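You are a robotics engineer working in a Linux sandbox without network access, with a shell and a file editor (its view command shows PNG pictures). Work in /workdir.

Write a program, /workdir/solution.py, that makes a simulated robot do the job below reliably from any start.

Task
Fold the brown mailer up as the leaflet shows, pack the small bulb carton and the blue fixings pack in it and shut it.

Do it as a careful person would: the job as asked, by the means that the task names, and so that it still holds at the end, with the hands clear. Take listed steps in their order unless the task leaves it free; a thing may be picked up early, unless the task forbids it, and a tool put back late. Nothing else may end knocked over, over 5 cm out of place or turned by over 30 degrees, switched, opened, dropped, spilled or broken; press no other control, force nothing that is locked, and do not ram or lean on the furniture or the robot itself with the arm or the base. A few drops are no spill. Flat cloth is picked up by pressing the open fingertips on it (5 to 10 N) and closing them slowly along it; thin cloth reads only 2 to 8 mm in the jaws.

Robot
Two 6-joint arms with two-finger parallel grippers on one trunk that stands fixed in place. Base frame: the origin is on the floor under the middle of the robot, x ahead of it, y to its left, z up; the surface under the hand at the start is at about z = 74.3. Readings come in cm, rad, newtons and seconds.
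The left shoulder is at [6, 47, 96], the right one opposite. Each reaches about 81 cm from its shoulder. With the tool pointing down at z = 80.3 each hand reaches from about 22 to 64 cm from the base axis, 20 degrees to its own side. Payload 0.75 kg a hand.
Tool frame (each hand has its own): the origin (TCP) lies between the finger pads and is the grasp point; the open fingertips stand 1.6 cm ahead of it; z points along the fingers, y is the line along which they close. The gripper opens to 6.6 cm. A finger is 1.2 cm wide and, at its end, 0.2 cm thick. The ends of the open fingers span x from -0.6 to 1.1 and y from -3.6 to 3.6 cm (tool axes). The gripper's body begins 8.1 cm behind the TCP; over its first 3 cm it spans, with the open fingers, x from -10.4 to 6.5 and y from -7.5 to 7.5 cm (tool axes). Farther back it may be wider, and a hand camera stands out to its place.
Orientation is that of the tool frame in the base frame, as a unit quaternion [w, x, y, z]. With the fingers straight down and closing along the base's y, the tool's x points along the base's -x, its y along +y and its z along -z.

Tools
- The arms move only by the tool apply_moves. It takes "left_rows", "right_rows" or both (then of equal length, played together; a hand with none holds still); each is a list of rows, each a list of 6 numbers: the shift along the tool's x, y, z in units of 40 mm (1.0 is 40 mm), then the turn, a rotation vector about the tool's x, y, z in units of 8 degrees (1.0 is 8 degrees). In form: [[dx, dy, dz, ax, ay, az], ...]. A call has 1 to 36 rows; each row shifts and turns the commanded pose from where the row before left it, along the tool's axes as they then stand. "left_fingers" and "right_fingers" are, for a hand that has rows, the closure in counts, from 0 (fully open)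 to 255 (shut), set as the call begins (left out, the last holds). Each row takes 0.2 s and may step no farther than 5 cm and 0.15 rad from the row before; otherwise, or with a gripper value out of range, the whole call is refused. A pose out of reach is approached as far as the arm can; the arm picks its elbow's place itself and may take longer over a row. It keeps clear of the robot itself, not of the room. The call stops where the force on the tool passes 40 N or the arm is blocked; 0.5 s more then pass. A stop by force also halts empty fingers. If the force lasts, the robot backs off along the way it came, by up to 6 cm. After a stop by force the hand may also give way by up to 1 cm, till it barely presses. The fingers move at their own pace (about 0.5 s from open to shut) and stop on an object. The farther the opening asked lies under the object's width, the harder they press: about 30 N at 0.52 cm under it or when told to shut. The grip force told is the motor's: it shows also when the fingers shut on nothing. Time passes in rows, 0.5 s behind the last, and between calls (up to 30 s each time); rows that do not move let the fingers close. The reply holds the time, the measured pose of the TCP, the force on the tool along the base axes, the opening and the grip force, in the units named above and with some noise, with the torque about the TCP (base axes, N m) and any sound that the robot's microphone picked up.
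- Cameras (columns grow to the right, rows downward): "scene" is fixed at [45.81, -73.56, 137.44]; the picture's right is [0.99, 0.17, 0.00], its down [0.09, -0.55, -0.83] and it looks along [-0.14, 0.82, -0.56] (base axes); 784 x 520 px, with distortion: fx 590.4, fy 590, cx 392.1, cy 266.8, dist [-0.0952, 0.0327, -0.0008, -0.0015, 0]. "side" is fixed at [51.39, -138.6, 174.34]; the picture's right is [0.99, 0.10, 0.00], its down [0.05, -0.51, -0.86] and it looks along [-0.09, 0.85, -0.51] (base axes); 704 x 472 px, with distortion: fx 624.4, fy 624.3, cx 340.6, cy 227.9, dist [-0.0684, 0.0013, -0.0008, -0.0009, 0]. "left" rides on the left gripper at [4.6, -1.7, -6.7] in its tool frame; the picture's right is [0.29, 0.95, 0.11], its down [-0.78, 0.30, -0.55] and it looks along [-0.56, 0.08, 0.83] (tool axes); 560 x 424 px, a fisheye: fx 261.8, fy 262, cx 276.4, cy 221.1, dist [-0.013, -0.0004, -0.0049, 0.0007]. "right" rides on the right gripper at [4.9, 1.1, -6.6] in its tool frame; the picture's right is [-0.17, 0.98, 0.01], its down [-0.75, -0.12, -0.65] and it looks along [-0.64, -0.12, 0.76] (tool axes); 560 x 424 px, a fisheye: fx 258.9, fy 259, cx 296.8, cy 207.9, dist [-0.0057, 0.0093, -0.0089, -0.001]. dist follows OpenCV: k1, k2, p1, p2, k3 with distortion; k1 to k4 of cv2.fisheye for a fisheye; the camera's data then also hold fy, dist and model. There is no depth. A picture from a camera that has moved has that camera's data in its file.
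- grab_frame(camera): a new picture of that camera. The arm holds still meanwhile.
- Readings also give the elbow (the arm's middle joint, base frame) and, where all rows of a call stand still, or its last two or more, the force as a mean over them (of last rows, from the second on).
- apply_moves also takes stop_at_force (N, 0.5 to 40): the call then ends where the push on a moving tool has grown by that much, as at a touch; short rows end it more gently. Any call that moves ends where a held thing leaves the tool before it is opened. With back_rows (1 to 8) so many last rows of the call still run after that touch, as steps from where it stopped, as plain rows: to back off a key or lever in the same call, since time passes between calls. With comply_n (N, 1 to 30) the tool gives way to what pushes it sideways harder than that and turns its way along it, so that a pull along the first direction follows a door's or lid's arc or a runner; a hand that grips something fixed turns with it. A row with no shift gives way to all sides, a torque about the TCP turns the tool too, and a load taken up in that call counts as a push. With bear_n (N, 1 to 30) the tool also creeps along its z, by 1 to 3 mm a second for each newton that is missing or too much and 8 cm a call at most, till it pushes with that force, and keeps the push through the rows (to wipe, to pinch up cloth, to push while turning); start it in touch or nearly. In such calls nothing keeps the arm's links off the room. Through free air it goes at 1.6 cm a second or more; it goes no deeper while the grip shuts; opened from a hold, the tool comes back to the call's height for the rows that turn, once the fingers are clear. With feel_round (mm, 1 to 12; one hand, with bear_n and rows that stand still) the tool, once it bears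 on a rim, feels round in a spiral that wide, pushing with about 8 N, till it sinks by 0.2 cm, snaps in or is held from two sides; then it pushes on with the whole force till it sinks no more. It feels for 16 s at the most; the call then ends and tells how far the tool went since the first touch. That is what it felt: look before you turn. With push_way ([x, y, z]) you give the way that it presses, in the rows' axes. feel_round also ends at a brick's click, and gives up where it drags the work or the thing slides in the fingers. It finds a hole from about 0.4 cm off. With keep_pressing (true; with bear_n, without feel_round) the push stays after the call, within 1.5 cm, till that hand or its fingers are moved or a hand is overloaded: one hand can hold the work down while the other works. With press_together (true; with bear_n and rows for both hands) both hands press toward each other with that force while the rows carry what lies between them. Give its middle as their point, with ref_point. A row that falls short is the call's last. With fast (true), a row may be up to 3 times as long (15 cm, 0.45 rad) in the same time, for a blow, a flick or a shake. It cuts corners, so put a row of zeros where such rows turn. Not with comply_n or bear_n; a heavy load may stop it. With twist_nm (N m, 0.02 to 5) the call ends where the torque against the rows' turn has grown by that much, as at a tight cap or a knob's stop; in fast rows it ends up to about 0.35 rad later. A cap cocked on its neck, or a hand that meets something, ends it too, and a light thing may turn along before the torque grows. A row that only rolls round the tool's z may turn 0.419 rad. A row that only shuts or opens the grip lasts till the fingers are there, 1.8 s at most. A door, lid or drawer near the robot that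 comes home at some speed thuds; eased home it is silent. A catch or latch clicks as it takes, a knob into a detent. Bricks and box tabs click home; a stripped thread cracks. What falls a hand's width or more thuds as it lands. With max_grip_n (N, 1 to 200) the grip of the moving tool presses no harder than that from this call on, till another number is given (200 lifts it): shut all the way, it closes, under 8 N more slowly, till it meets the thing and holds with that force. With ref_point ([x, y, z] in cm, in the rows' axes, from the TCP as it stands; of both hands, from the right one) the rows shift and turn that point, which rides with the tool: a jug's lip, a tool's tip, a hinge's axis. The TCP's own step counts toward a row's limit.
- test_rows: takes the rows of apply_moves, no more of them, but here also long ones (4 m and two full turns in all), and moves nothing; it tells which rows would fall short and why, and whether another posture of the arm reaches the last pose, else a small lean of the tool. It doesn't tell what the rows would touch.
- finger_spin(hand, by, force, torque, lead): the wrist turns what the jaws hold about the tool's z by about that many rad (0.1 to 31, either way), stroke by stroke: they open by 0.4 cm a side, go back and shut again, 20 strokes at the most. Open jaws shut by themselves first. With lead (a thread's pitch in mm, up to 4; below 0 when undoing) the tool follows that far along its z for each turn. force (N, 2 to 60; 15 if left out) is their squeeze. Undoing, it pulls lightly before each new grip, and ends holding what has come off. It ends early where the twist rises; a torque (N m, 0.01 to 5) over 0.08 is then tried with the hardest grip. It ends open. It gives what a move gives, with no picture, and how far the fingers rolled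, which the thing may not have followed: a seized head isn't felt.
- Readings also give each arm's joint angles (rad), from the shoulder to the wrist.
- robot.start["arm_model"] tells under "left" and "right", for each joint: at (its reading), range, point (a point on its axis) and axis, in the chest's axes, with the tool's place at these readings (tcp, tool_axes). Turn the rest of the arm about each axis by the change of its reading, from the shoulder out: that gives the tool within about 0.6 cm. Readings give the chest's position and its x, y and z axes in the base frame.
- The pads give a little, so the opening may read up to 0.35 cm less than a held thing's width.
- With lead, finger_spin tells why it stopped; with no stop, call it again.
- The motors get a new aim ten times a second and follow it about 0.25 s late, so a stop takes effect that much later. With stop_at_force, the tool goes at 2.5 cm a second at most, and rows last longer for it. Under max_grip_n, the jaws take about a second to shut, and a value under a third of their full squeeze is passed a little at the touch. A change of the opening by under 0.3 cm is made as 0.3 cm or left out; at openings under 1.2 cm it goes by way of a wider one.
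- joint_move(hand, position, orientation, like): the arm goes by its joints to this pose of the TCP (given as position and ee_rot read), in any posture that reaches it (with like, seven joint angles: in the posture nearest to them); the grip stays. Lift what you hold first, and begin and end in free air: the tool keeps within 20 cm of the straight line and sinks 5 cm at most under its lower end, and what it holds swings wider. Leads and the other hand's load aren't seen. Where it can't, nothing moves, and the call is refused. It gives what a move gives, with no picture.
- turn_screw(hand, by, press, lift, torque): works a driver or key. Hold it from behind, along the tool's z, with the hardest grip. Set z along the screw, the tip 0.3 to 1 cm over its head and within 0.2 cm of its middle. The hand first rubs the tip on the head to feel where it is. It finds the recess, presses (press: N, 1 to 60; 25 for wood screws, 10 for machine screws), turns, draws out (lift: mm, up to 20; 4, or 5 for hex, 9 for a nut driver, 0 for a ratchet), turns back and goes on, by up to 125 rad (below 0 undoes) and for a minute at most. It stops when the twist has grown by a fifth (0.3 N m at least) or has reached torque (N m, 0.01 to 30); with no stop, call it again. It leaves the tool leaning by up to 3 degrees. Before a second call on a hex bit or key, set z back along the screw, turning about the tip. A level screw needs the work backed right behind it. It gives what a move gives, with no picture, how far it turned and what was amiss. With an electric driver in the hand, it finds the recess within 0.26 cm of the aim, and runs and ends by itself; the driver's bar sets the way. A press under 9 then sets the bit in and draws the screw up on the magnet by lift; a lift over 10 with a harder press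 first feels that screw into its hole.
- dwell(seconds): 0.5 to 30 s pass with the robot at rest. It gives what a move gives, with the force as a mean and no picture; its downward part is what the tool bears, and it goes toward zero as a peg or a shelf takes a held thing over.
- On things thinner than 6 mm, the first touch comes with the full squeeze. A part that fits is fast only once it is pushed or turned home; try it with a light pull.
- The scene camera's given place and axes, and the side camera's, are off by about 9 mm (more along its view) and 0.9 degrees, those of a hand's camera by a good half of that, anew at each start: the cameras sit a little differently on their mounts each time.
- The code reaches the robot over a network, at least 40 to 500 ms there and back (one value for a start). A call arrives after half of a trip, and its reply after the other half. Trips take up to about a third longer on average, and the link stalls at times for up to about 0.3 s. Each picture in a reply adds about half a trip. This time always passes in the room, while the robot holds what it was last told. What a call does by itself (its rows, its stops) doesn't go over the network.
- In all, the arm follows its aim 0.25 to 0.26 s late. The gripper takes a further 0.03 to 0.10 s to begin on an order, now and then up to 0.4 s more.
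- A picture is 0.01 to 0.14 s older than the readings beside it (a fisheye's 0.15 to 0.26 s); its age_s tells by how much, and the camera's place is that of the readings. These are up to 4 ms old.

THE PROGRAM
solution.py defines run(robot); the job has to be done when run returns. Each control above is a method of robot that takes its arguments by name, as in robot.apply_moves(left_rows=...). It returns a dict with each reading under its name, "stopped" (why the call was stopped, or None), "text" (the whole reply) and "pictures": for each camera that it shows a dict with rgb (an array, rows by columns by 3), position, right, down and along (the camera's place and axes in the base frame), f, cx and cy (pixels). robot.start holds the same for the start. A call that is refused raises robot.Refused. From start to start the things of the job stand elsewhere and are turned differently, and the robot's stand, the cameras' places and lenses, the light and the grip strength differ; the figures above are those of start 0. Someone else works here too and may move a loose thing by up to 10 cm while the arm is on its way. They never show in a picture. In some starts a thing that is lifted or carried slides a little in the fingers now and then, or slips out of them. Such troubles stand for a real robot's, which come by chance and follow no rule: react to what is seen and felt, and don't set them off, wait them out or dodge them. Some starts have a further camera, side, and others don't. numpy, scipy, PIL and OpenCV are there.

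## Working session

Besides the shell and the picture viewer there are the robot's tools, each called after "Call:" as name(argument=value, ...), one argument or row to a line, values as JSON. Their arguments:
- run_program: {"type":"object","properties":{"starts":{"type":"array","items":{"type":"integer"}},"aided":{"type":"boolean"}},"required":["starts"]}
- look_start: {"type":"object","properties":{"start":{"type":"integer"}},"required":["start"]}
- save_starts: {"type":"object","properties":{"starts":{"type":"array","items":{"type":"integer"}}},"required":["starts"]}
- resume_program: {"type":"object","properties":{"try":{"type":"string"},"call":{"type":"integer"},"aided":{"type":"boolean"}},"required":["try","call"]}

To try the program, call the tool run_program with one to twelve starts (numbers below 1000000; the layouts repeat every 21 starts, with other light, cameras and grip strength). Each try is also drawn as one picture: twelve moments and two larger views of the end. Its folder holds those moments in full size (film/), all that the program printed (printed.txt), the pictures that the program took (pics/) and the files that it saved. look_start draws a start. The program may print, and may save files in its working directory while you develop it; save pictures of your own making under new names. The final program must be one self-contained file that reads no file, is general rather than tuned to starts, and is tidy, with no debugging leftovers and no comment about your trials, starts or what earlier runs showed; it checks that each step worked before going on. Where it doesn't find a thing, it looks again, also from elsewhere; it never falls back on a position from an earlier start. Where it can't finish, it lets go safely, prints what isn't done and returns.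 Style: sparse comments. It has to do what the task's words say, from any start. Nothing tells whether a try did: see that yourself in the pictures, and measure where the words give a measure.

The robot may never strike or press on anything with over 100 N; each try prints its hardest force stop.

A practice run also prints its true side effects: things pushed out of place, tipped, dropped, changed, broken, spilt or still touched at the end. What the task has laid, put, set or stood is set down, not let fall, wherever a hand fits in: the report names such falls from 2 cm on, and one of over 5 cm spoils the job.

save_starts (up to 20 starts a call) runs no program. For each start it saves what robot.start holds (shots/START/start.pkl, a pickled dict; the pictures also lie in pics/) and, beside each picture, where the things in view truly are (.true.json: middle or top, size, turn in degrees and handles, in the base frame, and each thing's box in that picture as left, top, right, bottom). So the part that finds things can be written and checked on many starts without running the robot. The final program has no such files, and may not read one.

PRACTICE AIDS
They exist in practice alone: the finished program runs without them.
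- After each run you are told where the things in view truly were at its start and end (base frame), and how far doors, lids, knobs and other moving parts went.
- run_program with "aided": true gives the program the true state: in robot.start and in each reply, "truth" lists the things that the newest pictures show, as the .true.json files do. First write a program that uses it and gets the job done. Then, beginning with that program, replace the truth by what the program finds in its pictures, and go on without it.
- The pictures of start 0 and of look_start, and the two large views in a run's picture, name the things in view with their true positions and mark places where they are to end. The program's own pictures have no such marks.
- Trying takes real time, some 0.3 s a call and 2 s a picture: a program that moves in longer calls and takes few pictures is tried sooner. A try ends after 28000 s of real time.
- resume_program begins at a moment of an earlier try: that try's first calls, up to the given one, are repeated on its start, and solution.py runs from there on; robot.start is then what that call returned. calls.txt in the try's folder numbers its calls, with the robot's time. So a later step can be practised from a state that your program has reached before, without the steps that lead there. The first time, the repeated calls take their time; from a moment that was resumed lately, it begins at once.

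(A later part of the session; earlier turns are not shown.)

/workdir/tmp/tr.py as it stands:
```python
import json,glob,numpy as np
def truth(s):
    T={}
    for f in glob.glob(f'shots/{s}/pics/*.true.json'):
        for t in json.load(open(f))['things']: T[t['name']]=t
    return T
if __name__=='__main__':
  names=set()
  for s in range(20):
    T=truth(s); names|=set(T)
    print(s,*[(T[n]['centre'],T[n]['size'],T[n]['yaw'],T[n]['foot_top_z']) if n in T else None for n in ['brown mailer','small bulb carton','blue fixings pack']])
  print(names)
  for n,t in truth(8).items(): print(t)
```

Call:
run_program(
  starts=[19,15,16,17],
  aided=true,
)

```text
start 19: the program ran to its end; ended at 1358 s after 691 calls; force stops 0; side effects: none; picture: runs/060_start19/film.png
truly, at the start (base frame, cm): brown mailer middle [38.5, 7.6, 74.2], turned -109.0 degrees; small bulb carton middle [36.5, 29.1, 75.5], turned -77.0 degrees; brown mailer inside top [38.9, 7.5, 74.3], turned -109.0 degrees; blue fixings pack middle [40.3, -28.8, 74.9], turned -42.0 degrees; brown mailer left front ear middle [34.4, 21.0, 74.2], turned to -0.0 degrees (shut 90.0, open 0.0); brown mailer left outer wall middle [42.4, 19.2, 74.2], turned to -0.0 degrees (shut 90.0, open 0.0); brown mailer right inner wall middle [32.5, -10.0, 74.2], turned to 0.0 degrees (shut 90.0, open 0.0); brown mailer left wall top middle [43.5, 22.3, 74.2], turned to 0.0 degrees (shut 90.0, open 0.0); brown mailer right wall top middle [33.5, -7.0, 74.2], turned to 0.0 degrees (shut 90.0, open 0.0); brown mailer front wall middle [30.7, 10.3, 74.2], turned to 0.0 degrees (shut 90.0, open 0.0); brown mailer right outer wall middle [34.5, -4.0, 74.2], turned to -0.0 degrees (shut 90.0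, open 0.0); brown mailer left inner wall middle [44.5, 25.3, 74.2], turned to 0.0 degrees (shut 90.0, open 0.0); brown mailer left back ear middle [49.9, 15.7, 74.2], turned to 0.0 degrees (shut 90.0, open 0.0); brown mailer right back ear middle [42.5, -5.8, 74.2], turned to 0.0 degrees (shut 90.0, open 0.0); brown mailer right front ear middle [27.1, -0.5, 74.2], turned to -0.0 degrees (shut 90.0, open 0.0); brown mailer back wall middle [46.4, 4.9, 74.2], turned to -0.0 degrees (shut 90.0, open 0.0)
truly, at the end (base frame, cm): brown mailer middle [34.4, -0.9, 74.2], turned -84.0 degrees; small bulb carton middle [34.6, 3.4, 75.8], turned -174.0 degrees; brown mailer inside top [34.8, -0.8, 74.3], turned -84.0 degrees; blue fixings pack middle [35.3, -4.5, 75.2], turned 7.0 degrees; brown mailer right wall top middle [35.4, -9.8, 80.0], turned to 80.7 degrees (shut 90.0, open 0.0); brown mailer left wall top middle [33.5, 8.1, 80.0], turned to 83.7 degrees (shut 90.0, open 0.0); brown mailer right outer wall middle [35.4, -10.2, 77.1], turned to 89.6 degrees (shut 90.0, open 0.0); brown mailer left outer wall middle [33.4, 8.4, 77.1], turned to 89.6 degrees (shut 90.0, open 0.0); brown mailer left back ear middle [36.4, 8.4, 76.9], turned to 89.5 degrees (shut 90.0, open 0.0); brown mailer right inner wall middle [35.4, -9.5, 77.2], turned to 98.5 degrees (shut 90.0, open 0.0); brown mailer left lid wing middle [33.6, 7.2, 77.6], turned to 91.7 degrees (shut 90.0, open 0.0); brown mailer left inner wall middle [33.5, 7.7, 77.2], turned to 95.5 degrees (shut 90.0, open 0.0); brown mailer right lid wing middle [35.4, -8.8, 77.6], turned to 95.7 degrees (shut 90.0, open 0.0); brown mailer right front ear middle [32.3, -10.2, 77.0], turned to 89.5 degrees (shut 90.0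, open 0.0); brown mailer right back ear middle [38.4, -9.5, 76.9], turned to 89.5 degrees (shut 90.0, open 0.0); brown mailer left front ear middle [30.4, 7.8, 77.0], turned to 89.5 degrees (shut 90.0, open 0.0)
truly, parts that move: brown mailer left front ear turns from 90 (shut) to 0 (open) degrees: -0 at the start, -23.3 to 160.2 on the way, 89.5 at the end; brown mailer left outer wall turns from 90 (shut) to 0 (open) degrees: -0 at the start, -0.1 to 90.5 on the way, 89.6 at the end; brown mailer right inner wall turns from 90 (shut) to 0 (open) degrees: 0 at the start, 0 to 107.2 on the way, 98.5 at the end; brown mailer left wall top turns from 90 (shut) to 0 (open) degrees: 0 at the start, -0.2 to 98.8 on the way, 83.7 at the end; brown mailer right wall top turns from 90 (shut) to 0 (open) degrees: 0 at the start, -0.1 to 99.2 on the way, 80.7 at the end; brown mailer front wall turns from 90 (shut) to 0 (open) degrees: 0 at the start, 0 to 146.4 on the way, 89.3 at the end; brown mailer right outer wall turns from 90 (shut) to 0 (open) degrees: -0 at the start, -0.1 to 90.5 on the way, 89.6 at the end; brown mailer left inner wall turns from 90 (shut) to 0 (open) degrees: 0 at the start, 0 to 109.2 on the way, 95.5 at the end

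start 15: the program ran to its end; ended at 1467 s after 678 calls; force stops 0; side effects: none; picture: runs/060_start15/film.png
truly, at the start (base frame, cm): brown mailer middle [29.0, -9.9, 74.9], turned -103.0 degrees; small bulb carton middle [33.2, -43.1, 76.3], turned -105.0 degrees; brown mailer inside top [29.4, -10.0, 75.0], turned -103.0 degrees; blue fixings pack middle [31.3, 19.5, 75.7], turned -66.0 degrees; brown mailer left wall top middle [32.5, 5.2, 74.9], turned to 0.0 degrees (shut 90.0, open 0.0); brown mailer left outer wall middle [31.7, 2.0, 74.9], turned to -0.0 degrees (shut 90.0, open 0.0); brown mailer left inner wall middle [33.2, 8.3, 74.9], turned to 0.0 degrees (shut 90.0, open 0.0); brown mailer left back ear middle [39.5, -0.7, 74.9], turned to 0.0 degrees (shut 90.0, open 0.0); brown mailer left front ear middle [23.6, 2.9, 74.9], turned to -0.0 degrees (shut 90.0, open 0.0); brown mailer left lid wing middle [47.4, -3.5, 74.9], turned to 0.0 degrees (shut 90.0, open 0.0); brown mailer back wall middle [37.2, -11.8, 74.9], turned to -0.0 degrees (shut 90.0, open 0.0); brown mailer front wall middle [21.0, -8.1, 74.9], turned to 0.0 degrees (shut 90.0, open 0.0); brown mailer right lid wing middle [42.9, -23.7, 74.9], turned to 0.0 degrees (shut 90.0, open 0.0); brown mailer lid middle [45.1, -13.6, 74.9], turned to -0.0 degrees (shut 90.0, open 0.0); brown mailer right back ear middle [34.5, -22.8, 74.9], turned to 0.0 degrees (shut 90.0, open 0.0); brown mailer right inner wall middle [24.9, -28.1, 74.9], turned to 0.0 degrees (shut 90.0, open 0.0)
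truly, at the end (base frame, cm): brown mailer middle [35.0, 0.3, 74.9], turned -85.0 degrees; small bulb carton middle [36.3, -3.6, 76.6], turned 5.0 degrees; brown mailer inside top [35.4, 0.3, 75.0], turned -85.0 degrees; blue fixings pack middle [35.4, 4.0, 76.0], turned -177.0 degrees; brown mailer right wall top middle [35.8, -8.7, 80.7], turned to 80.2 degrees (shut 90.0, open 0.0); brown mailer left wall top middle [34.3, 9.3, 80.7], turned to 83.8 degrees (shut 90.0, open 0.0); brown mailer right outer wall middle [35.8, -9.1, 77.8], turned to 89.6 degrees (shut 90.0, open 0.0); brown mailer left back ear middle [37.2, 9.5, 77.6], turned to 89.5 degrees (shut 90.0, open 0.0); brown mailer left outer wall middle [34.2, 9.6, 77.8], turned to 89.6 degrees (shut 90.0, open 0.0); brown mailer right inner wall middle [35.7, -8.4, 77.9], turned to 99.0 degrees (shut 90.0, open 0.0); brown mailer right back ear middle [38.7, -8.5, 77.6], turned to 89.5 degrees (shut 90.0, open 0.0); brown mailer left inner wall middle [34.3, 8.9, 77.9], turned to 95.4 degrees (shut 90.0, open 0.0); brown mailer left lid wing middle [34.4, 8.3, 78.3], turned to 94.9 degrees (shut 90.0, open 0.0); brown mailer left front ear middle [31.2, 9.0, 77.7], turned to 89.5 degrees (shut 90.0, open 0.0); black lamp holder middle [49.7, 35.8, 77.5], turned -102.0 degrees; brown mailer lid middle [35.0, 0.3, 80.4], turned to 91.3 degrees (shut 90.0, open 0.0)
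truly, parts that move: brown mailer left wall top turns from 90 (shut) to 0 (open) degrees: 0 at the start, 0 to 99.1 on the way, 83.8 at the end; brown mailer left outer wall turns from 90 (shut) to 0 (open) degrees: -0 at the start, -0.2 to 90.5 on the way, 89.6 at the end; brown mailer left inner wall turns from 90 (shut) to 0 (open) degrees: 0 at the start, 0 to 104.5 on the way, 95.4 at the end; brown mailer left back ear turns from 90 (shut) to 0 (open) degrees: 0 at the start, -27.8 to 151.2 on the way, 89.5 at the end; brown mailer left front ear turns from 90 (shut) to 0 (open) degrees: -0 at the start, -22.5 to 157.1 on the way, 89.5 at the end; brown mailer left lid wing turns from 90 (shut) to 0 (open) degrees: 0 at the start, 0 to 163.3 on the way, 94.9 at the end; brown mailer back wall turns from 90 (shut) to 0 (open) degrees: -0 at the start, -0 to 145.1 on the way, 91.3 at the end; brown mailer front wall turns from 90 (shut) to 0 (open) degrees: 0 at the start, 0 to 146.1 on the way, 89.2 at the end

start 16: the program ran to its end; ended at 1590 s after 706 calls; force stops 0; side effects: none; picture: runs/060_start16/film.png
truly, at the start (base frame, cm): brown mailer middle [36.9, 1.2, 74.7], turned -121.0 degrees; small bulb carton middle [30.5, -33.1, 76.1], turned -113.0 degrees; brown mailer inside top [37.2, 1.0, 74.9], turned -121.0 degrees; blue fixings pack middle [32.7, 27.4, 75.5], turned -53.0 degrees; brown mailer left front ear middle [35.6, 15.1, 74.7], turned to -0.0 degrees (shut 90.0, open 0.0); brown mailer right back ear middle [38.1, -12.7, 74.7], turned to 0.0 degrees (shut 90.0, open 0.0); brown mailer front wall middle [29.8, 5.4, 74.7], turned to 0.0 degrees (shut 90.0, open 0.0); brown mailer right lid wing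 middle [45.8, -16.1, 74.7], turned to 0.0 degrees (shut 90.0, open 0.0); brown mailer left outer wall middle [43.1, 11.7, 74.7], turned to -0.0 degrees (shut 90.0, open 0.0); brown mailer right inner wall middle [27.4, -14.9, 74.7], turned to 0.0 degrees (shut 90.0, open 0.0); brown mailer right wall top middle [29.0, -12.1, 74.7], turned to 0.0 degrees (shut 90.0, open 0.0); brown mailer left wall top middle [44.8, 14.5, 74.7], turned to 0.0 degrees (shut 90.0, open 0.0); brown mailer right outer wall middle [30.6, -9.4, 74.7], turned to -0.0 degrees (shut 90.0, open 0.0); brown mailer left inner wall middle [46.4, 17.2, 74.7], turned to 0.0 degrees (shut 90.0, open 0.0); brown mailer back wall middle [44.0, -3.1, 74.7], turned to -0.0 degrees (shut 90.0, open 0.0); brown mailer lid middle [51.0, -7.2, 74.7], turned to -0.0 degrees (shut 90.0, open 0.0)
truly, at the end (base frame, cm): brown mailer middle [33.8, 0.4, 74.7], turned -75.0 degrees; small bulb carton middle [35.7, -4.8, 76.4], turned 14.0 degrees; brown mailer inside top [34.2, 0.5, 74.9], turned -75.0 degrees; blue fixings pack middle [34.0, 4.3, 75.8], turned -168.0 degrees; brown mailer right wall top middle [36.1, -8.4, 80.6], turned to 80.5 degrees (shut 90.0, open 0.0); brown mailer left wall top middle [31.5, 9.1, 80.6], turned to 83.1 degrees (shut 90.0, open 0.0); brown mailer left back ear middle [34.4, 9.8, 77.4], turned to 89.5 degrees (shut 90.0, open 0.0); brown mailer right outer wall middle [36.2, -8.7, 77.6], turned to 89.6 degrees (shut 90.0, open 0.0); brown mailer right front ear middle [33.1, -9.1, 77.5], turned to 89.5 degrees (shut 90.0, open 0.0); brown mailer right inner wall middle [36.0, -8.0, 77.8], turned to 98.7 degrees (shut 90.0, open 0.0); brown mailer right lid wing middle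 [35.9, -7.4, 78.2], turned to 94.1 degrees (shut 90.0, open 0.0); brown mailer left outer wall middle [31.4, 9.4, 77.6], turned to 89.6 degrees (shut 90.0, open 0.0); brown mailer left lid wing middle [31.9, 8.1, 78.2], turned to 95.2 degrees (shut 90.0, open 0.0); brown mailer left inner wall middle [31.6, 8.7, 77.8], turned to 96.1 degrees (shut 90.0, open 0.0); brown mailer right back ear middle [39.0, -7.6, 77.4], turned to 89.5 degrees (shut 90.0, open 0.0); brown mailer left front ear middle [28.6, 8.3, 77.5], turned to 89.5 degrees (shut 90.0, open 0.0)
truly, parts that move: brown mailer left front ear turns from 90 (shut) to 0 (open) degrees: -0 at the start, -18.9 to 163.3 on the way, 89.5 at the end; brown mailer right back ear turns from 90 (shut) to 0 (open) degrees: 0 at the start, -27.8 to 153.1 on the way, 89.5 at the end; brown mailer front wall turns from 90 (shut) to 0 (open) degrees: 0 at the start, 0 to 144.8 on the way, 89.4 at the end; brown mailer right lid wing turns from 90 (shut) to 0 (open) degrees: 0 at the start, 0 to 161.5 on the way, 94.1 at the end; brown mailer left outer wall turns from 90 (shut) to 0 (open) degrees: -0 at the start, -0.1 to 90.5 on the way, 89.6 at the end; brown mailer right inner wall turns from 90 (shut) to 0 (open) degrees: 0 at the start, 0 to 106.8 on the way, 98.7 at the end; brown mailer right wall top turns from 90 (shut) to 0 (open) degrees: 0 at the start, -0.2 to 99.2 on the way, 80.5 at the end; brown mailer left wall top turns from 90 (shut) to 0 (open) degrees: 0 at the start, 0 to 99 on the way, 83.1 at the end

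start 17: the program ran to its end; ended at 1436 s after 678 calls; force stops 1, the hardest at 40 N; side effects: spares box back is still touched; spares box lid is still touched; spare bulb does not stay where it was left; picture: runs/060_start17/film.png
truly, at the start (base frame, cm): brown mailer middle [33.1, -2.1, 73.6], turned -119.0 degrees; small bulb carton middle [33.2, -34.0, 75.2], turned -90.0 degrees; brown mailer inside top [33.5, -2.3, 73.8], turned -119.0 degrees; blue fixings pack middle [35.7, 24.7, 74.3], turned -91.0 degrees; brown mailer right lid wing middle [42.5, -19.2, 73.6], turned to 0.0 degrees (shut 90.0, open 0.0); brown mailer right back ear middle [34.7, -16.0, 73.6], turned to 0.0 degrees (shut 90.0, open 0.0); brown mailer lid middle [47.5, -10.1, 73.6], turned to -0.0 degrees (shut 90.0, open 0.0); brown mailer back wall middle [40.4, -6.2, 73.6], turned to -0.0 degrees (shut 90.0, open 0.0); brown mailer tuck flap middle [54.3, -13.9, 73.6], turned to -0.0 degrees (shut 90.0, open 0.0); brown mailer right outer wall middle [27.2, -12.8, 73.6], turned to -0.0 degrees (shut 90.0, open 0.0); brown mailer right wall top middle [25.6, -15.7, 73.6], turned to 0.0 degrees (shut 90.0, open 0.0); brown mailer left front ear middle [31.5, 11.8, 73.6], turned to -0.0 degrees (shut 90.0, open 0.0); brown mailer right inner wall middle [24.1, -18.4, 73.6], turned to 0.0 degrees (shut 90.0, open 0.0); brown mailer left outer wall middle [39.1, 8.6, 73.6], turned to -0.0 degrees (shut 90.0, open 0.0); brown mailer left wall top middle [40.7, 11.4, 73.6], turned to 0.0 degrees (shut 90.0, open 0.0); brown mailer left inner wall middle [42.2, 14.2, 73.6], turned to 0.0 degrees (shut 90.0, open 0.0)
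truly, at the end (base frame, cm): brown mailer middle [32.2, 24.3, 89.2], turned -58.0 degrees; small bulb carton middle [33.4, 18.1, 86.1], turned 8.0 degrees; brown mailer inside top [32.4, 24.3, 89.5], turned -58.0 degrees; blue fixings pack middle [31.6, 21.5, 87.4], turned -172.0 degrees; brown mailer back wall middle [35.6, 22.9, 94.0], turned to 90.0 degrees (shut 90.0, open 0.0); brown mailer lid middle [30.3, 18.0, 96.2], turned to 45.9 degrees (shut 90.0, open 0.0); brown mailer left back ear middle [29.7, 29.3, 97.4], turned to 89.5 degrees (shut 90.0, open 0.0); brown mailer left lid wing middle [25.9, 24.7, 98.6], turned to 94.3 degrees (shut 90.0, open 0.0); brown mailer left wall top middle [26.1, 26.8, 97.7], turned to 83.9 degrees (shut 90.0, open 0.0); brown mailer left inner wall middle [27.2, 28.5, 95.7], turned to 95.3 degrees (shut 90.0, open 0.0); brown mailer left outer wall middle [27.0, 29.1, 96.0], turned to 89.5 degrees (shut 90.0, open 0.0); brown mailer right back ear middle [37.8, 16.3, 87.9], turned to 89.5 degrees (shut 90.0, open 0.0); brown mailer left front ear middle [24.7, 28.6, 94.0], turned to 89.5 degrees (shut 90.0, open 0.0); brown mailer right lid wing middle [33.2, 13.1, 90.1], turned to 95.0 degrees (shut 90.0, open 0.0); brown mailer right inner wall middle [35.0, 16.0, 86.6], turned to 98.5 degrees (shut 90.0, open 0.0); brown mailer right wall top middle [34.2, 13.8, 88.2], turned to 80.6 degrees (shut 90.0, open 0.0)
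truly, parts that move: brown mailer right lid wing turns from 90 (shut) to 0 (open) degrees: 0 at the start, 0 to 167.2 on the way, 95 at the end; brown mailer right back ear turns from 90 (shut) to 0 (open) degrees: 0 at the start, -32.9 to 154.9 on the way, 89.5 at the end; brown mailer lid turns from 90 (shut) to 0 (open) degrees: -0 at the start, -1.4 to 86.2 on the way, 45.9 at the end; brown mailer back wall turns from 90 (shut) to 0 (open) degrees: -0 at the start, -0.1 to 146 on the way, 90 at the end; brown mailer tuck flap turns from 90 (shut) to 0 (open) degrees: -0 at the start, -0 to 109.5 on the way, 57.6 at the end; brown mailer right outer wall turns from 90 (shut) to 0 (open) degrees: -0 at the start, -0.1 to 90.5 on the way, 89.6 at the end; brown mailer right wall top turns from 90 (shut) to 0 (open) degrees: 0 at the start, -0.5 to 99.2 on the way, 80.6 at the end; brown mailer left front ear turns from 90 (shut) to 0 (open) degrees: -0 at the start, -25.7 to 159.9 on the way, 89.5 at the end
```

```bash
cd /workdir && dev/o
```

```text
== runs/060_start15
cal True [ 0.4 0.3 -0. ]|36 rton33,-43|36 pack32,19|38 pack32,19|46 pack41,19 MISSED|71 pack41,19|73 pack41,19|84 pack28,33|91 make_room|112 place|133 pry li12|154 pry ri12|175 place|194 pry lbe14|224 lift_back B43|244 bend B88|268 place|287 pry F13/11|306 bend F85|329 place|347 bend rbe91|360 bend rfe93|373 fold_sides|386 bend lbe91|400 bend lfe95|416 bend B89|430 raise_side lo41|! 445 [lock_side] click, click|454 lock_side lo88|467 fold_sides|480 raise_side ro41|! 492 [lock_side] left|! 496 [lock_side] click, click|505 lock_side ro87/90 rt69/80|517 fold_sides|519 rton33,-43|535 rton37,-4|542 pack lt78/84|544 pack28,33|560 pack37,4|567 pack|586 fold_tuck T53 li101/96|616 fold_wing rw94/96|643 fold_wing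 lw94|678 shut_lid moved -1.0,-0.2,5 L86/91|The mailer is folded, packed and shut.
== runs/060_start16
cal True [-0.2 -0.3 0.1]|36 rton30,-33|36 pack32,27|38 rton30,-33|49 rton29,-34|51 pack32,27|62 pack29,33|70 make_room|91 place|110 pry li12|131 pry ri12|150 pry lbe15|180 lift_back B44|200 bend B89|232 place share[70, 93, 93] moved -1.6,0.3,-3|253 place|273 pry F12|292 bend F85|315 place|334 bend rbe93/90|348 bend rfe95|361 fold_sides|374 bend lbe95/92|389 bend lfe95|403 bend B89|416 raise_side lo40|! 428 [lock_side] left|! 433 [lock_side] click, click|443 lock_side lo88|456 fold_sides|471 raise_side ro40|! 483 [lock_side] left|! 487 [lock_side] click, click|497 lock_side ro88 rt70/80|509 fold_sides|511 rton29,-34|527 rton37,-5|534 pack|536 pack29,33|554 pack37,4|561 pack|580 fold_tuck T54 lt78/83|! 597 [swing_wing] left|612 fold_wing rw90/94|! 627 [swing_wing] left|641 fold_wing lw96|676 shut_lid moved -1.1,-0.2,6 L42 T62/55|706 shut_lid moved -1.3,0.3,9 L88/92|The mailer is folded, packed and shut.
== runs/060_start17
cal True [ 0.5 0. -0.1]|36 rton34,-34|36 pack36,25|38 rton34,-34|48 rton34,-36|50 pack36,25|60 pack29,33|68 make_room|89 place|110 pry li11|131 pry ri11|149 pry lbe15|178 lift_back B43|198 bend B89|222 place|242 pry F13|261 bend F85/88|284 place|302 bend rbe93|315 bend rfe91|328 fold_sides|341 bend lbe93|355 bend lfe97|369 bend B89|381 raise_side lo40|! 395 [lock_side] click, click|404 lock_side lo90|417 fold_sides|431 raise_side ro41|! 446 [lock_side] click, click|455 lock_side ro88 rt70/80|467 fold_sides|469 rton34,-36|485 rton37,-4 err [-0.5 -0.2 -0.3]|492 pack lt79/84 li100/95|494 pack29,33|510 pack37,4|517 pack|536 fold_tuck T54|566 fold_wing rw92/96|593 fold_wing lw93|623 shut_lid moved -0.8,-0.4,6 L43 T89/51|! 654 [shut_lid] FORCE 40 N|Stopped: the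 mailer is no longer recognised. Not done: shutting the lid.
== runs/060_start19
cal True [0.5 0.3 0. ]|36 rton37,29|36 pack40,-29|38 rton37,29|50 rton28,32|52 pack40,-29|62 pack46,-29|70 make_room|91 place moved 1.3,0.1,-8|112 place|132 pry li11|153 pry ri10|173 pry lbe13|202 lift_back B43|222 bend B89 rfe7/1|246 place|263 pry F12|282 bend F79/86|294 bend F79/87|306 bend F79/87|329 place|347 bend rbe91|360 bend rfe93|373 fold_sides|386 bend lbe95|399 bend lfe97|415 bend B89|428 raise_side lo38 lt11/1 li6/14|! 443 [lock_side] click, click|452 lock_side lo89 lt70/80|465 fold_sides|477 raise_side ro39 rt-6/1 ri21/14|! 489 [lock_side] left|! 493 [lock_side] click, click|503 lock_side ro88|516 fold_sides|518 rton28,32|535 rton37,4|542 pack|544 pack46,-29|560 pack37,-4|567 pack|586 fold_tuck T52|616 fold_wing rw95|643 fold_wing lw94/92 lt77/84|679 shut_lid moved -2.2,-0.5,5 L83 T90/97|691 press_lid L86/92|The mailer is folded, packed and shut.
```

View /workdir/runs/060_start17/film.png

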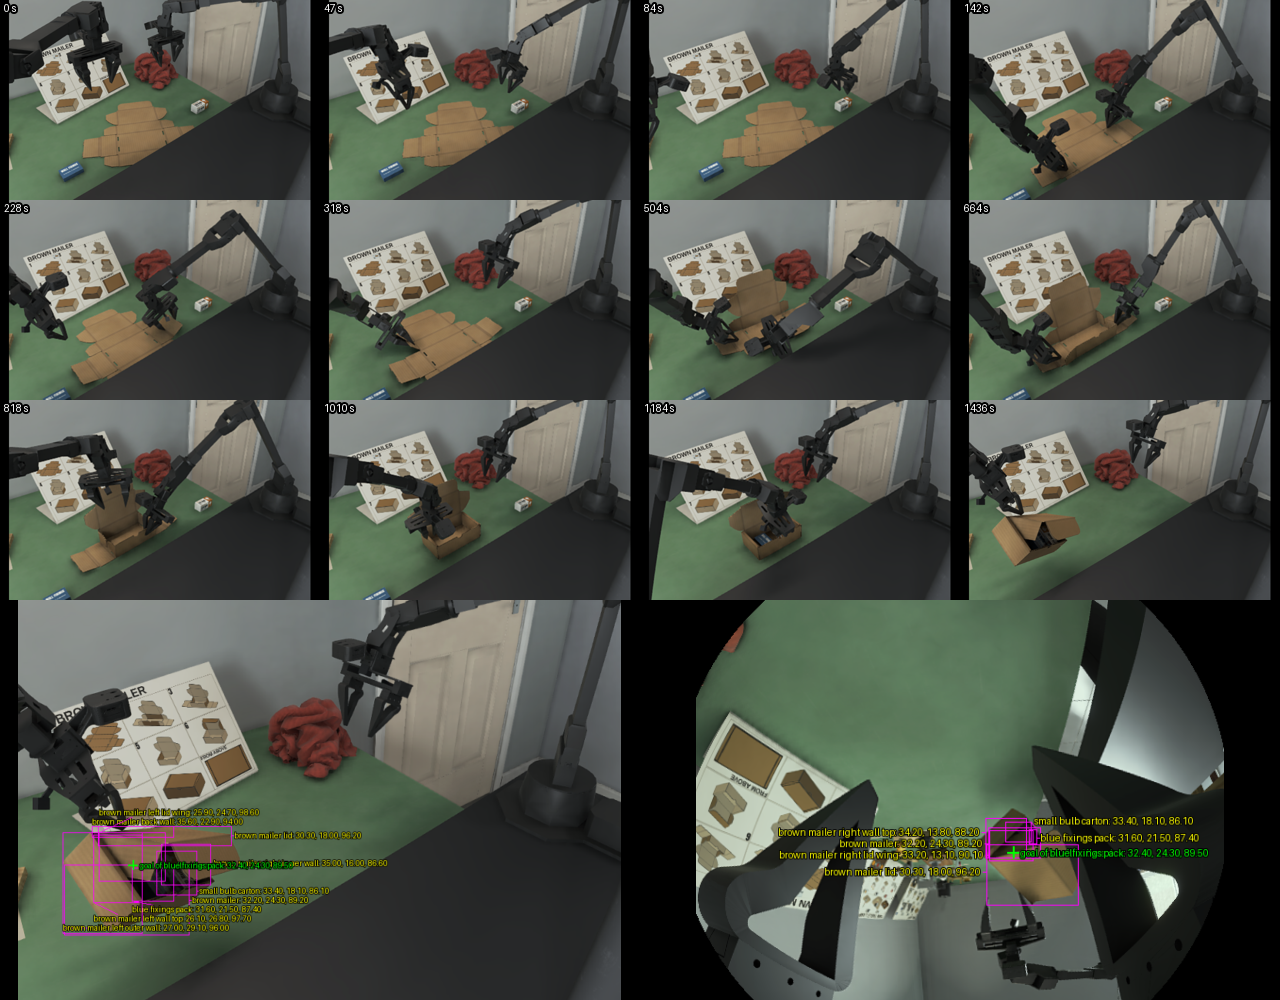

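```bash
cd /workdir && cat dev/tr.py; cd dev; python3 tr.py 60.17 right 594 623; echo; python3 tr.py 60.17 left 598 620
```

```text
from h import *
import sys
run,hand,a,b=sys.argv[1],sys.argv[2],int(sys.argv[3]),int(sys.argv[4])
for e in U.load(run):
    if a<=e['n']<=b:
        st=e['state']; arm=st['arms'][hand]
        if 'text' in e:
            import re
            m=re.search(hand+r'.joint[a-z ]*: *\[([^\]]*)\]',e['text']); arm.q=np.delete(np.array(eval(m.group(1))),2)
            arm.opening=float(re.search(hand+r'_opening: *([-0-9.]+)',e['text']).group(1))
        B=inv(st['M']); f=lambda T:[apply(B@T,(0,s*arm.opening/2,0)) for s in (1,-1)]
        D=B@e['G']@e['Mt']; print(e['n'],e['kind'][:4],'dM',D[:2,3],round(deg(yaw(D))),*f(arm.pose),'goal',f(arm.goal)[0],{SHORT[k]:round(v) for k,v in e['ang'].items() if k in e['fresh'] and abs(v)>3})
594 appl dM [0.04 0.03] 0 [ -0.31 -21.13  17.74] [  4.09 -21.15  17.77] goal [ -0.44 -21.24  18.  ] {'lbe': 90, 'lfe': 90, 'lw': 95, 'lo': 90, 'lt': 84, 'li': 95, 'rbe': 90, 'rfe': 90, 'rw': 95, 'ro': 90, 'rt': 81, 'ri': 99}
595 appl dM [0.06 0.02] 0 [ 3.9   0.2  19.94] [ 7.86  0.23 18.04] goal [ 4.13  0.   20.15] {'B': 90, 'T': 45, 'lbe': 90, 'lw': 95, 'lo': 90, 'lt': 84, 'rbe': 90, 'rw': 95, 'ro': 90, 'rt': 81, 'ri': 99}
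596 appl dM [0.1  0.04] 0 [ 1.57  0.21 17.07] [ 5.55  0.24 15.16] goal [ 1.51  0.   16.86] {'F': 91, 'B': 90, 'T': 81, 'lbe': 90, 'lw': 95, 'lt': 84, 'rbe': 90, 'rw': 95, 'ro': 90, 'rt': 81, 'ri': 99}
597 appl dM [0.08 0.04] 0 [ 1.43  0.21 16.21] [ 5.38  0.24 14.2 ] goal [ 1.54 -0.   16.47] {'F': 91, 'B': 90, 'T': 93, 'lbe': 90, 'lw': 95, 'lt': 84, 'rbe': 90, 'rw': 95, 'ro': 90, 'rt': 81, 'ri': 99}
598 appl dM [ 0.07 -0.07] 0 [-5.41  0.19  9.77] [-1.22  0.19 11.37] goal [-5.05 -0.   10.11] {'F': 91, 'B': 91, 'L': 49, 'T': 89, 'lfe': 90, 'lw': 94, 'lt': 84, 'li': 95, 'rfe': 90, 'rw': 95, 'rt': 81, 'ri': 99}
599 appl dM [ 0.08 -0.07] 0 [-5.38  0.14  9.73] [-1.22  0.16 11.34] goal [-5.04 -0.   10.11] {'F': 91, 'B': 91, 'L': 50, 'T': 88, 'lfe': 90, 'lw': 94, 'lt': 84, 'li': 95, 'rfe': 90, 'rw': 95, 'rt': 81, 'ri': 99}
600 appl dM [ 0.08 -0.06] 0 [-5.39  0.16  9.63] [-1.21  0.18 11.25] goal [-5.05 -0.   10.11] {'F': 91, 'B': 91, 'L': 50, 'T': 88, 'lbe': 90, 'lfe': 90, 'lw': 94, 'lo': 90, 'lt': 84, 'li': 95, 'rw': 95, 'rt': 81}
601 appl dM [ 0.08 -0.06] 0 [-5.39  0.16  9.63] [-1.21  0.18 11.25] goal [-5.05 -0.   10.11] {'F': 91, 'B': 91, 'L': 50, 'T': 88, 'lbe': 90, 'lfe': 90, 'lw': 94, 'lo': 90, 'lt': 84, 'li': 95, 'rw': 95, 'rt': 81}
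602 appl dM [0.9  0.08] 2 [-3.9   0.21  9.52] [-1.2   0.25 11.04] goal [-3.37 -0.    9.97] {'F': 91, 'B': 91, 'L': 55, 'T': 96, 'lbe': 90, 'lfe': 90, 'lw': 94, 'lo': 90, 'lt': 84, 'li': 95, 'rw': 95, 'rt': 81}
603 appl dM [0.92 0.08] 2 [-3.91  0.14  9.46] [-1.2   0.19 10.98] goal [-3.37 -0.    9.97] {'F': 91, 'B': 91, 'L': 55, 'T': 96, 'lbe': 90, 'lfe': 90, 'lw': 94, 'lo': 90, 'lt': 84, 'li': 95, 'rw': 95, 'rt': 81}
604 appl dM [0.92 0.08] 2 [-3.91  0.19  9.47] [-1.21  0.23 10.99] goal [-3.37 -0.    9.97] {'F': 91, 'B': 91, 'L': 55, 'T': 96, 'lbe': 90, 'lfe': 90, 'lw': 94, 'lo': 90, 'lt': 84, 'li': 95, 'rw': 95, 'rt': 81}
605 appl dM [0.89 0.08] 2 [-3.91  0.19  9.47] [-1.21  0.23 10.99] goal [-3.37 -0.    9.97] {'F': 91, 'B': 91, 'L': 55, 'T': 97, 'lbe': 90, 'lfe': 90, 'lw': 94, 'lo': 90, 'lt': 84, 'li': 95, 'rw': 95, 'rt': 81}
606 appl dM [0.81 0.06] 4 [-4.1   0.07  8.42] [-1.6   0.1  10.28] goal [-3.8  -0.    8.87] {'F': 91, 'B': 91, 'L': 60, 'T': 100, 'lbe': 90, 'lfe': 90, 'lw': 94, 'lo': 90, 'lt': 84, 'li': 95, 'rw': 95, 'rt': 81}
607 appl dM [0.85 0.13] 4 [-4.13  0.28  8.01] [-1.79  0.29 10.31] goal [-4.15 -0.    7.68] {'F': 91, 'B': 91, 'L': 60, 'T': 102, 'lbe': 90, 'lfe': 90, 'lw': 94, 'lo': 90, 'lt': 84, 'li': 95, 'rw': 95, 'rt': 81}
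608 appl dM [0.89 0.22] 4 [-4.04  0.49  7.61] [-1.9   0.45 10.35] goal [-4.35 -0.    6.43] {'F': 91, 'B': 91, 'L': 60, 'T': 105, 'lbe': 90, 'lfe': 90, 'lw': 94, 'lo': 90, 'lt': 84, 'li': 95, 'rw': 95, 'rt': 81}
609 appl dM [0.71 0.24] 4 [-5.16  0.4   6.7 ] [-1.86  0.38 10.08] goal [-5.73 -0.    5.6 ] {'F': 88, 'B': 91, 'L': 61, 'T': 96, 'lbe': 90, 'lfe': 90, 'lw': 94, 'lo': 90, 'lt': 84, 'li': 95, 'rw': 95, 'rt': 81}
610 appl dM [-0.01  0.23] 6 [-7.3   0.2   5.55] [-3.16  0.09  7.49] goal [-7.06  0.21  6.03] {'F': 89, 'B': 91, 'L': 79, 'T': 58, 'lbe': 90, 'lfe': 90, 'lw': 94, 'lo': 90, 'lt': 84, 'li': 95, 'rfe': 90, 'rw': 95}
611 appl dM [-0.03  0.22] 6 [-7.29  0.27  4.62] [-3.15  0.12  6.56] goal [-7.24  0.21  5.01] {'F': 90, 'B': 91, 'L': 85, 'T': 53, 'lbe': 90, 'lfe': 90, 'lw': 94, 'lo': 90, 'lt': 84, 'li': 95, 'rfe': 90, 'rw': 95}
612 appl dM [-0.02  0.39] 6 [-7.32  0.54  4.36] [-3.14  0.37  6.36] goal [-7.31  0.21  3.82] {'F': 91, 'B': 91, 'L': 86, 'T': 49, 'lbe': 90, 'lfe': 90, 'lw': 94, 'lo': 90, 'lt': 84, 'li': 95, 'rfe': 90, 'rw': 95}
613 appl dM [-0.85 -0.36] 6 [-9.33 -0.74  8.01] [-5.19 -0.89  9.96] goal [-9.39 -0.8   8.25] {'F': 91, 'B': 91, 'L': 67, 'T': 51, 'lbe': 90, 'lw': 94, 'lo': 90, 'lt': 84, 'li': 95, 'rbe': 90, 'rw': 95, 'rt': 81}
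614 appl dM [-0.85 -0.36] 6 [-9.34 -0.78  7.99] [-5.2  -0.93  9.94] goal [-9.39 -0.8   8.25] {'F': 91, 'B': 91, 'L': 67, 'T': 51, 'lbe': 90, 'lfe': 90, 'lw': 94, 'lo': 90, 'lt': 84, 'li': 95, 'rw': 95, 'rt': 81}
615 appl dM [-0.85 -0.37] 6 [-9.34 -0.78  7.99] [-5.2  -0.93  9.94] goal [-9.39 -0.8   8.25] {'F': 91, 'B': 91, 'L': 67, 'T': 51, 'lbe': 90, 'lfe': 90, 'lw': 94, 'lt': 84, 'li': 95, 'rfe': 90, 'rw': 95, 'rt': 81}
616 appl dM [-0.85 -0.37] 6 [-9.34 -0.78  7.99] [-5.2  -0.93  9.94] goal [-9.39 -0.8   8.25] {'F': 91, 'B': 91, 'L': 67, 'T': 51, 'lbe': 90, 'lfe': 90, 'lw': 94, 'lt': 84, 'li': 95, 'rfe': 90, 'rw': 95, 'rt': 81}
617 appl dM [-0.84 -0.38] 6 [-9.34 -0.78  7.99] [-5.2  -0.93  9.94] goal [-9.39 -0.8   8.25] {'F': 91, 'L': 67, 'T': 51, 'lfe': 90, 'lw': 94, 'lo': 90, 'lt': 84, 'li': 95, 'rfe': 90, 'rw': 95, 'rt': 81, 'ri': 99}
618 pic dM [-0.84 -0.38] 6 [-9.34 -0.78  7.99] [-5.2  -0.93  9.94] goal [-9.39 -0.8   8.25] {'F': 91, 'L': 67, 'T': 51, 'lfe': 90, 'lw': 94, 'lo': 90, 'lt': 84, 'li': 95, 'rfe': 90, 'rw': 95, 'rt': 81, 'ri': 99}
619 appl dM [-0.8  -0.39] 6 [-10.26  -0.69   7.58] [-4.3  -0.9  10.38] goal [-10.3   -0.76   7.83] {'F': 91, 'L': 63, 'T': 51, 'lfe': 90, 'lw': 94, 'lo': 90, 'lt': 84, 'li': 95, 'rfe': 90, 'rw': 95, 'rt': 81, 'ri': 99}
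620 appl dM [-0.81 -0.5 ] 6 [-7.84 -3.83 20.66] [-3.62 -8.82 19.82] goal [-7.76 -3.94 20.94] {'F': 91, 'L': 43, 'T': 51, 'lbe': 90, 'lw': 94, 'lt': 84, 'rbe': 90, 'rfe': 90, 'rw': 95, 'ro': 90, 'rt': 81, 'ri': 99}
621 pic dM [-0.81 -0.5 ] 6 [-7.84 -3.83 20.66] [-3.62 -8.82 19.82] goal [-7.76 -3.94 20.94] {'F': 91, 'L': 43, 'T': 51, 'lbe': 90, 'lw': 94, 'lt': 84, 'rbe': 90, 'rfe': 90, 'rw': 95, 'ro': 90, 'rt': 81, 'ri': 99}
622 appl dM [-0.82 -0.51] 6 [ -1.33 -20.85  17.96] [  5.26 -20.86  17.99] goal [ -1.5  -20.99  18.  ] {'lbe': 90, 'lfe': 90, 'lw': 94, 'lo': 90, 'lt': 84, 'li': 95, 'rbe': 90, 'rfe': 90, 'rw': 95, 'ro': 90, 'rt': 81, 'ri': 99}
623 pic dM [-0.82 -0.51] 6 [ -1.33 -20.85  17.96] [  5.26 -20.86  17.99] goal [ -1.5  -20.99  18.  ] {'lbe': 90, 'lfe': 90, 'lw': 94, 'lo': 90, 'lt': 84, 'li': 95, 'rbe': 90, 'rfe': 90, 'rw': 95, 'ro': 90, 'rt': 81, 'ri': 99}

598 appl dM [ 0.07 -0.07] 0 [ 5.22 20.78 17.91] [-1.38 20.9  17.89] goal [ 5.47 20.7  18.  ] {'F': 91, 'B': 91, 'L': 49, 'T': 89, 'lfe': 90, 'lw': 94, 'lt': 84, 'li': 95, 'rfe': 90, 'rw': 95, 'rt': 81, 'ri': 99}
599 appl dM [ 0.08 -0.07] 0 [ 1.92 20.84 17.9 ] [ 1.92 20.84 17.9 ] goal [ 2.17 20.74 18.  ] {'F': 91, 'B': 91, 'L': 50, 'T': 88, 'lfe': 90, 'lw': 94, 'lt': 84, 'li': 95, 'rfe': 90, 'rw': 95, 'rt': 81, 'ri': 99}
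600 appl dM [ 0.08 -0.06] 0 [7.43 1.96 5.03] [7.43 1.96 5.03] goal [7.62 2.   4.95] {'F': 91, 'B': 91, 'L': 50, 'T': 88, 'lbe': 90, 'lfe': 90, 'lw': 94, 'lo': 90, 'lt': 84, 'li': 95, 'rw': 95, 'rt': 81}
601 appl dM [ 0.08 -0.06] 0 [5.68 2.01 4.87] [5.68 2.01 4.87] goal [5.87 2.   4.95] {'F': 91, 'B': 91, 'L': 50, 'T': 88, 'lbe': 90, 'lfe': 90, 'lw': 94, 'lo': 90, 'lt': 84, 'li': 95, 'rw': 95, 'rt': 81}
602 appl dM [0.9  0.08] 2 [6.2  2.31 4.92] [6.2  2.31 4.92] goal [5.87 2.   4.95] {'F': 91, 'B': 91, 'L': 55, 'T': 96, 'lbe': 90, 'lfe': 90, 'lw': 94, 'lo': 90, 'lt': 84, 'li': 95, 'rw': 95, 'rt': 81}
603 appl dM [0.92 0.08] 2 [6.2  2.27 4.93] [6.2  2.27 4.93] goal [5.87 2.   4.95] {'F': 91, 'B': 91, 'L': 55, 'T': 96, 'lbe': 90, 'lfe': 90, 'lw': 94, 'lo': 90, 'lt': 84, 'li': 95, 'rw': 95, 'rt': 81}
604 appl dM [0.92 0.08] 2 [6.17 2.26 4.96] [6.17 2.26 4.96] goal [5.87 2.   4.95] {'F': 91, 'B': 91, 'L': 55, 'T': 96, 'lbe': 90, 'lfe': 90, 'lw': 94, 'lo': 90, 'lt': 84, 'li': 95, 'rw': 95, 'rt': 81}
605 appl dM [0.89 0.08] 2 [6.19 2.22 5.1 ] [6.19 2.22 5.1 ] goal [5.87 2.   4.95] {'F': 91, 'B': 91, 'L': 55, 'T': 97, 'lbe': 90, 'lfe': 90, 'lw': 94, 'lo': 90, 'lt': 84, 'li': 95, 'rw': 95, 'rt': 81}
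606 appl dM [0.81 0.06] 4 [6.01 2.07 5.13] [6.01 2.07 5.13] goal [5.87 2.   4.95] {'F': 91, 'B': 91, 'L': 60, 'T': 100, 'lbe': 90, 'lfe': 90, 'lw': 94, 'lo': 90, 'lt': 84, 'li': 95, 'rw': 95, 'rt': 81}
607 appl dM [0.85 0.13] 4 [6.03 2.06 5.12] [6.03 2.06 5.12] goal [5.87 2.   4.95] {'F': 91, 'B': 91, 'L': 60, 'T': 102, 'lbe': 90, 'lfe': 90, 'lw': 94, 'lo': 90, 'lt': 84, 'li': 95, 'rw': 95, 'rt': 81}
608 appl dM [0.89 0.22] 4 [6.04 2.01 5.18] [6.04 2.01 5.18] goal [5.87 2.   4.95] {'F': 91, 'B': 91, 'L': 60, 'T': 105, 'lbe': 90, 'lfe': 90, 'lw': 94, 'lo': 90, 'lt': 84, 'li': 95, 'rw': 95, 'rt': 81}
609 appl dM [0.71 0.24] 4 [5.92 1.86 5.33] [5.92 1.86 5.33] goal [5.87 2.   4.95] {'F': 88, 'B': 91, 'L': 61, 'T': 96, 'lbe': 90, 'lfe': 90, 'lw': 94, 'lo': 90, 'lt': 84, 'li': 95, 'rw': 95, 'rt': 81}
610 appl dM [-0.01  0.23] 6 [5.24 1.41 5.32] [5.24 1.41 5.32] goal [5.87 2.   4.95] {'F': 89, 'B': 91, 'L': 79, 'T': 58, 'lbe': 90, 'lfe': 90, 'lw': 94, 'lo': 90, 'lt': 84, 'li': 95, 'rfe': 90, 'rw': 95}
611 appl dM [-0.03  0.22] 6 [5.24 1.41 5.32] [5.24 1.41 5.32] goal [5.87 2.   4.95] {'F': 90, 'B': 91, 'L': 85, 'T': 53, 'lbe': 90, 'lfe': 90, 'lw': 94, 'lo': 90, 'lt': 84, 'li': 95, 'rfe': 90, 'rw': 95}
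612 appl dM [-0.02  0.39] 6 [5.25 1.38 5.35] [5.25 1.38 5.35] goal [5.87 2.   4.95] {'F': 91, 'B': 91, 'L': 86, 'T': 49, 'lbe': 90, 'lfe': 90, 'lw': 94, 'lo': 90, 'lt': 84, 'li': 95, 'rfe': 90, 'rw': 95}
613 appl dM [-0.85 -0.36] 6 [4.92 1.17 5.32] [4.92 1.17 5.32] goal [5.87 2.   4.95] {'F': 91, 'B': 91, 'L': 67, 'T': 51, 'lbe': 90, 'lw': 94, 'lo': 90, 'lt': 84, 'li': 95, 'rbe': 90, 'rw': 95, 'rt': 81}
614 appl dM [-0.85 -0.36] 6 [7.27 1.19 5.01] [7.27 1.19 5.01] goal [8.37 2.   4.95] {'F': 91, 'B': 91, 'L': 67, 'T': 51, 'lbe': 90, 'lfe': 90, 'lw': 94, 'lo': 90, 'lt': 84, 'li': 95, 'rw': 95, 'rt': 81}
615 appl dM [-0.85 -0.37] 6 [9.47 4.04 6.51] [9.47 4.04 6.51] goal [9.71 4.16 6.54] {'F': 91, 'B': 91, 'L': 67, 'T': 51, 'lbe': 90, 'lfe': 90, 'lw': 94, 'lt': 84, 'li': 95, 'rfe': 90, 'rw': 95, 'rt': 81}
616 appl dM [-0.85 -0.37] 6 [12.1   2.38  6.47] [6.56 5.93 6.49] goal [12.5   2.41  6.54] {'F': 91, 'B': 91, 'L': 67, 'T': 51, 'lbe': 90, 'lfe': 90, 'lw': 94, 'lt': 84, 'li': 95, 'rfe': 90, 'rw': 95, 'rt': 81}
617 appl dM [-0.84 -0.38] 6 [ 5.3  20.87 17.89] [-1.27 20.99 17.9 ] goal [ 5.5  20.95 18.  ] {'F': 91, 'L': 67, 'T': 51, 'lfe': 90, 'lw': 94, 'lo': 90, 'lt': 84, 'li': 95, 'rfe': 90, 'rw': 95, 'rt': 81, 'ri': 99}
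618 pic dM [-0.84 -0.38] 6 [ 5.3  20.87 17.89] [-1.27 20.99 17.9 ] goal [ 5.5  20.95 18.  ] {'F': 91, 'L': 67, 'T': 51, 'lfe': 90, 'lw': 94, 'lo': 90, 'lt': 84, 'li': 95, 'rfe': 90, 'rw': 95, 'rt': 81, 'ri': 99}
619 appl dM [-0.8  -0.39] 6 [ 5.3  20.87 17.89] [-1.27 20.99 17.9 ] goal [ 5.5  20.95 18.  ] {'F': 91, 'L': 63, 'T': 51, 'lfe': 90, 'lw': 94, 'lo': 90, 'lt': 84, 'li': 95, 'rfe': 90, 'rw': 95, 'rt': 81, 'ri': 99}
620 appl dM [-0.81 -0.5 ] 6 [ 5.3  20.87 17.89] [-1.27 20.99 17.9 ] goal [ 5.5  20.95 18.  ] {'F': 91, 'L': 43, 'T': 51, 'lbe': 90, 'lw': 94, 'lt': 84, 'rbe': 90, 'rfe': 90, 'rw': 95, 'ro': 90, 'rt': 81, 'ri': 99}
```

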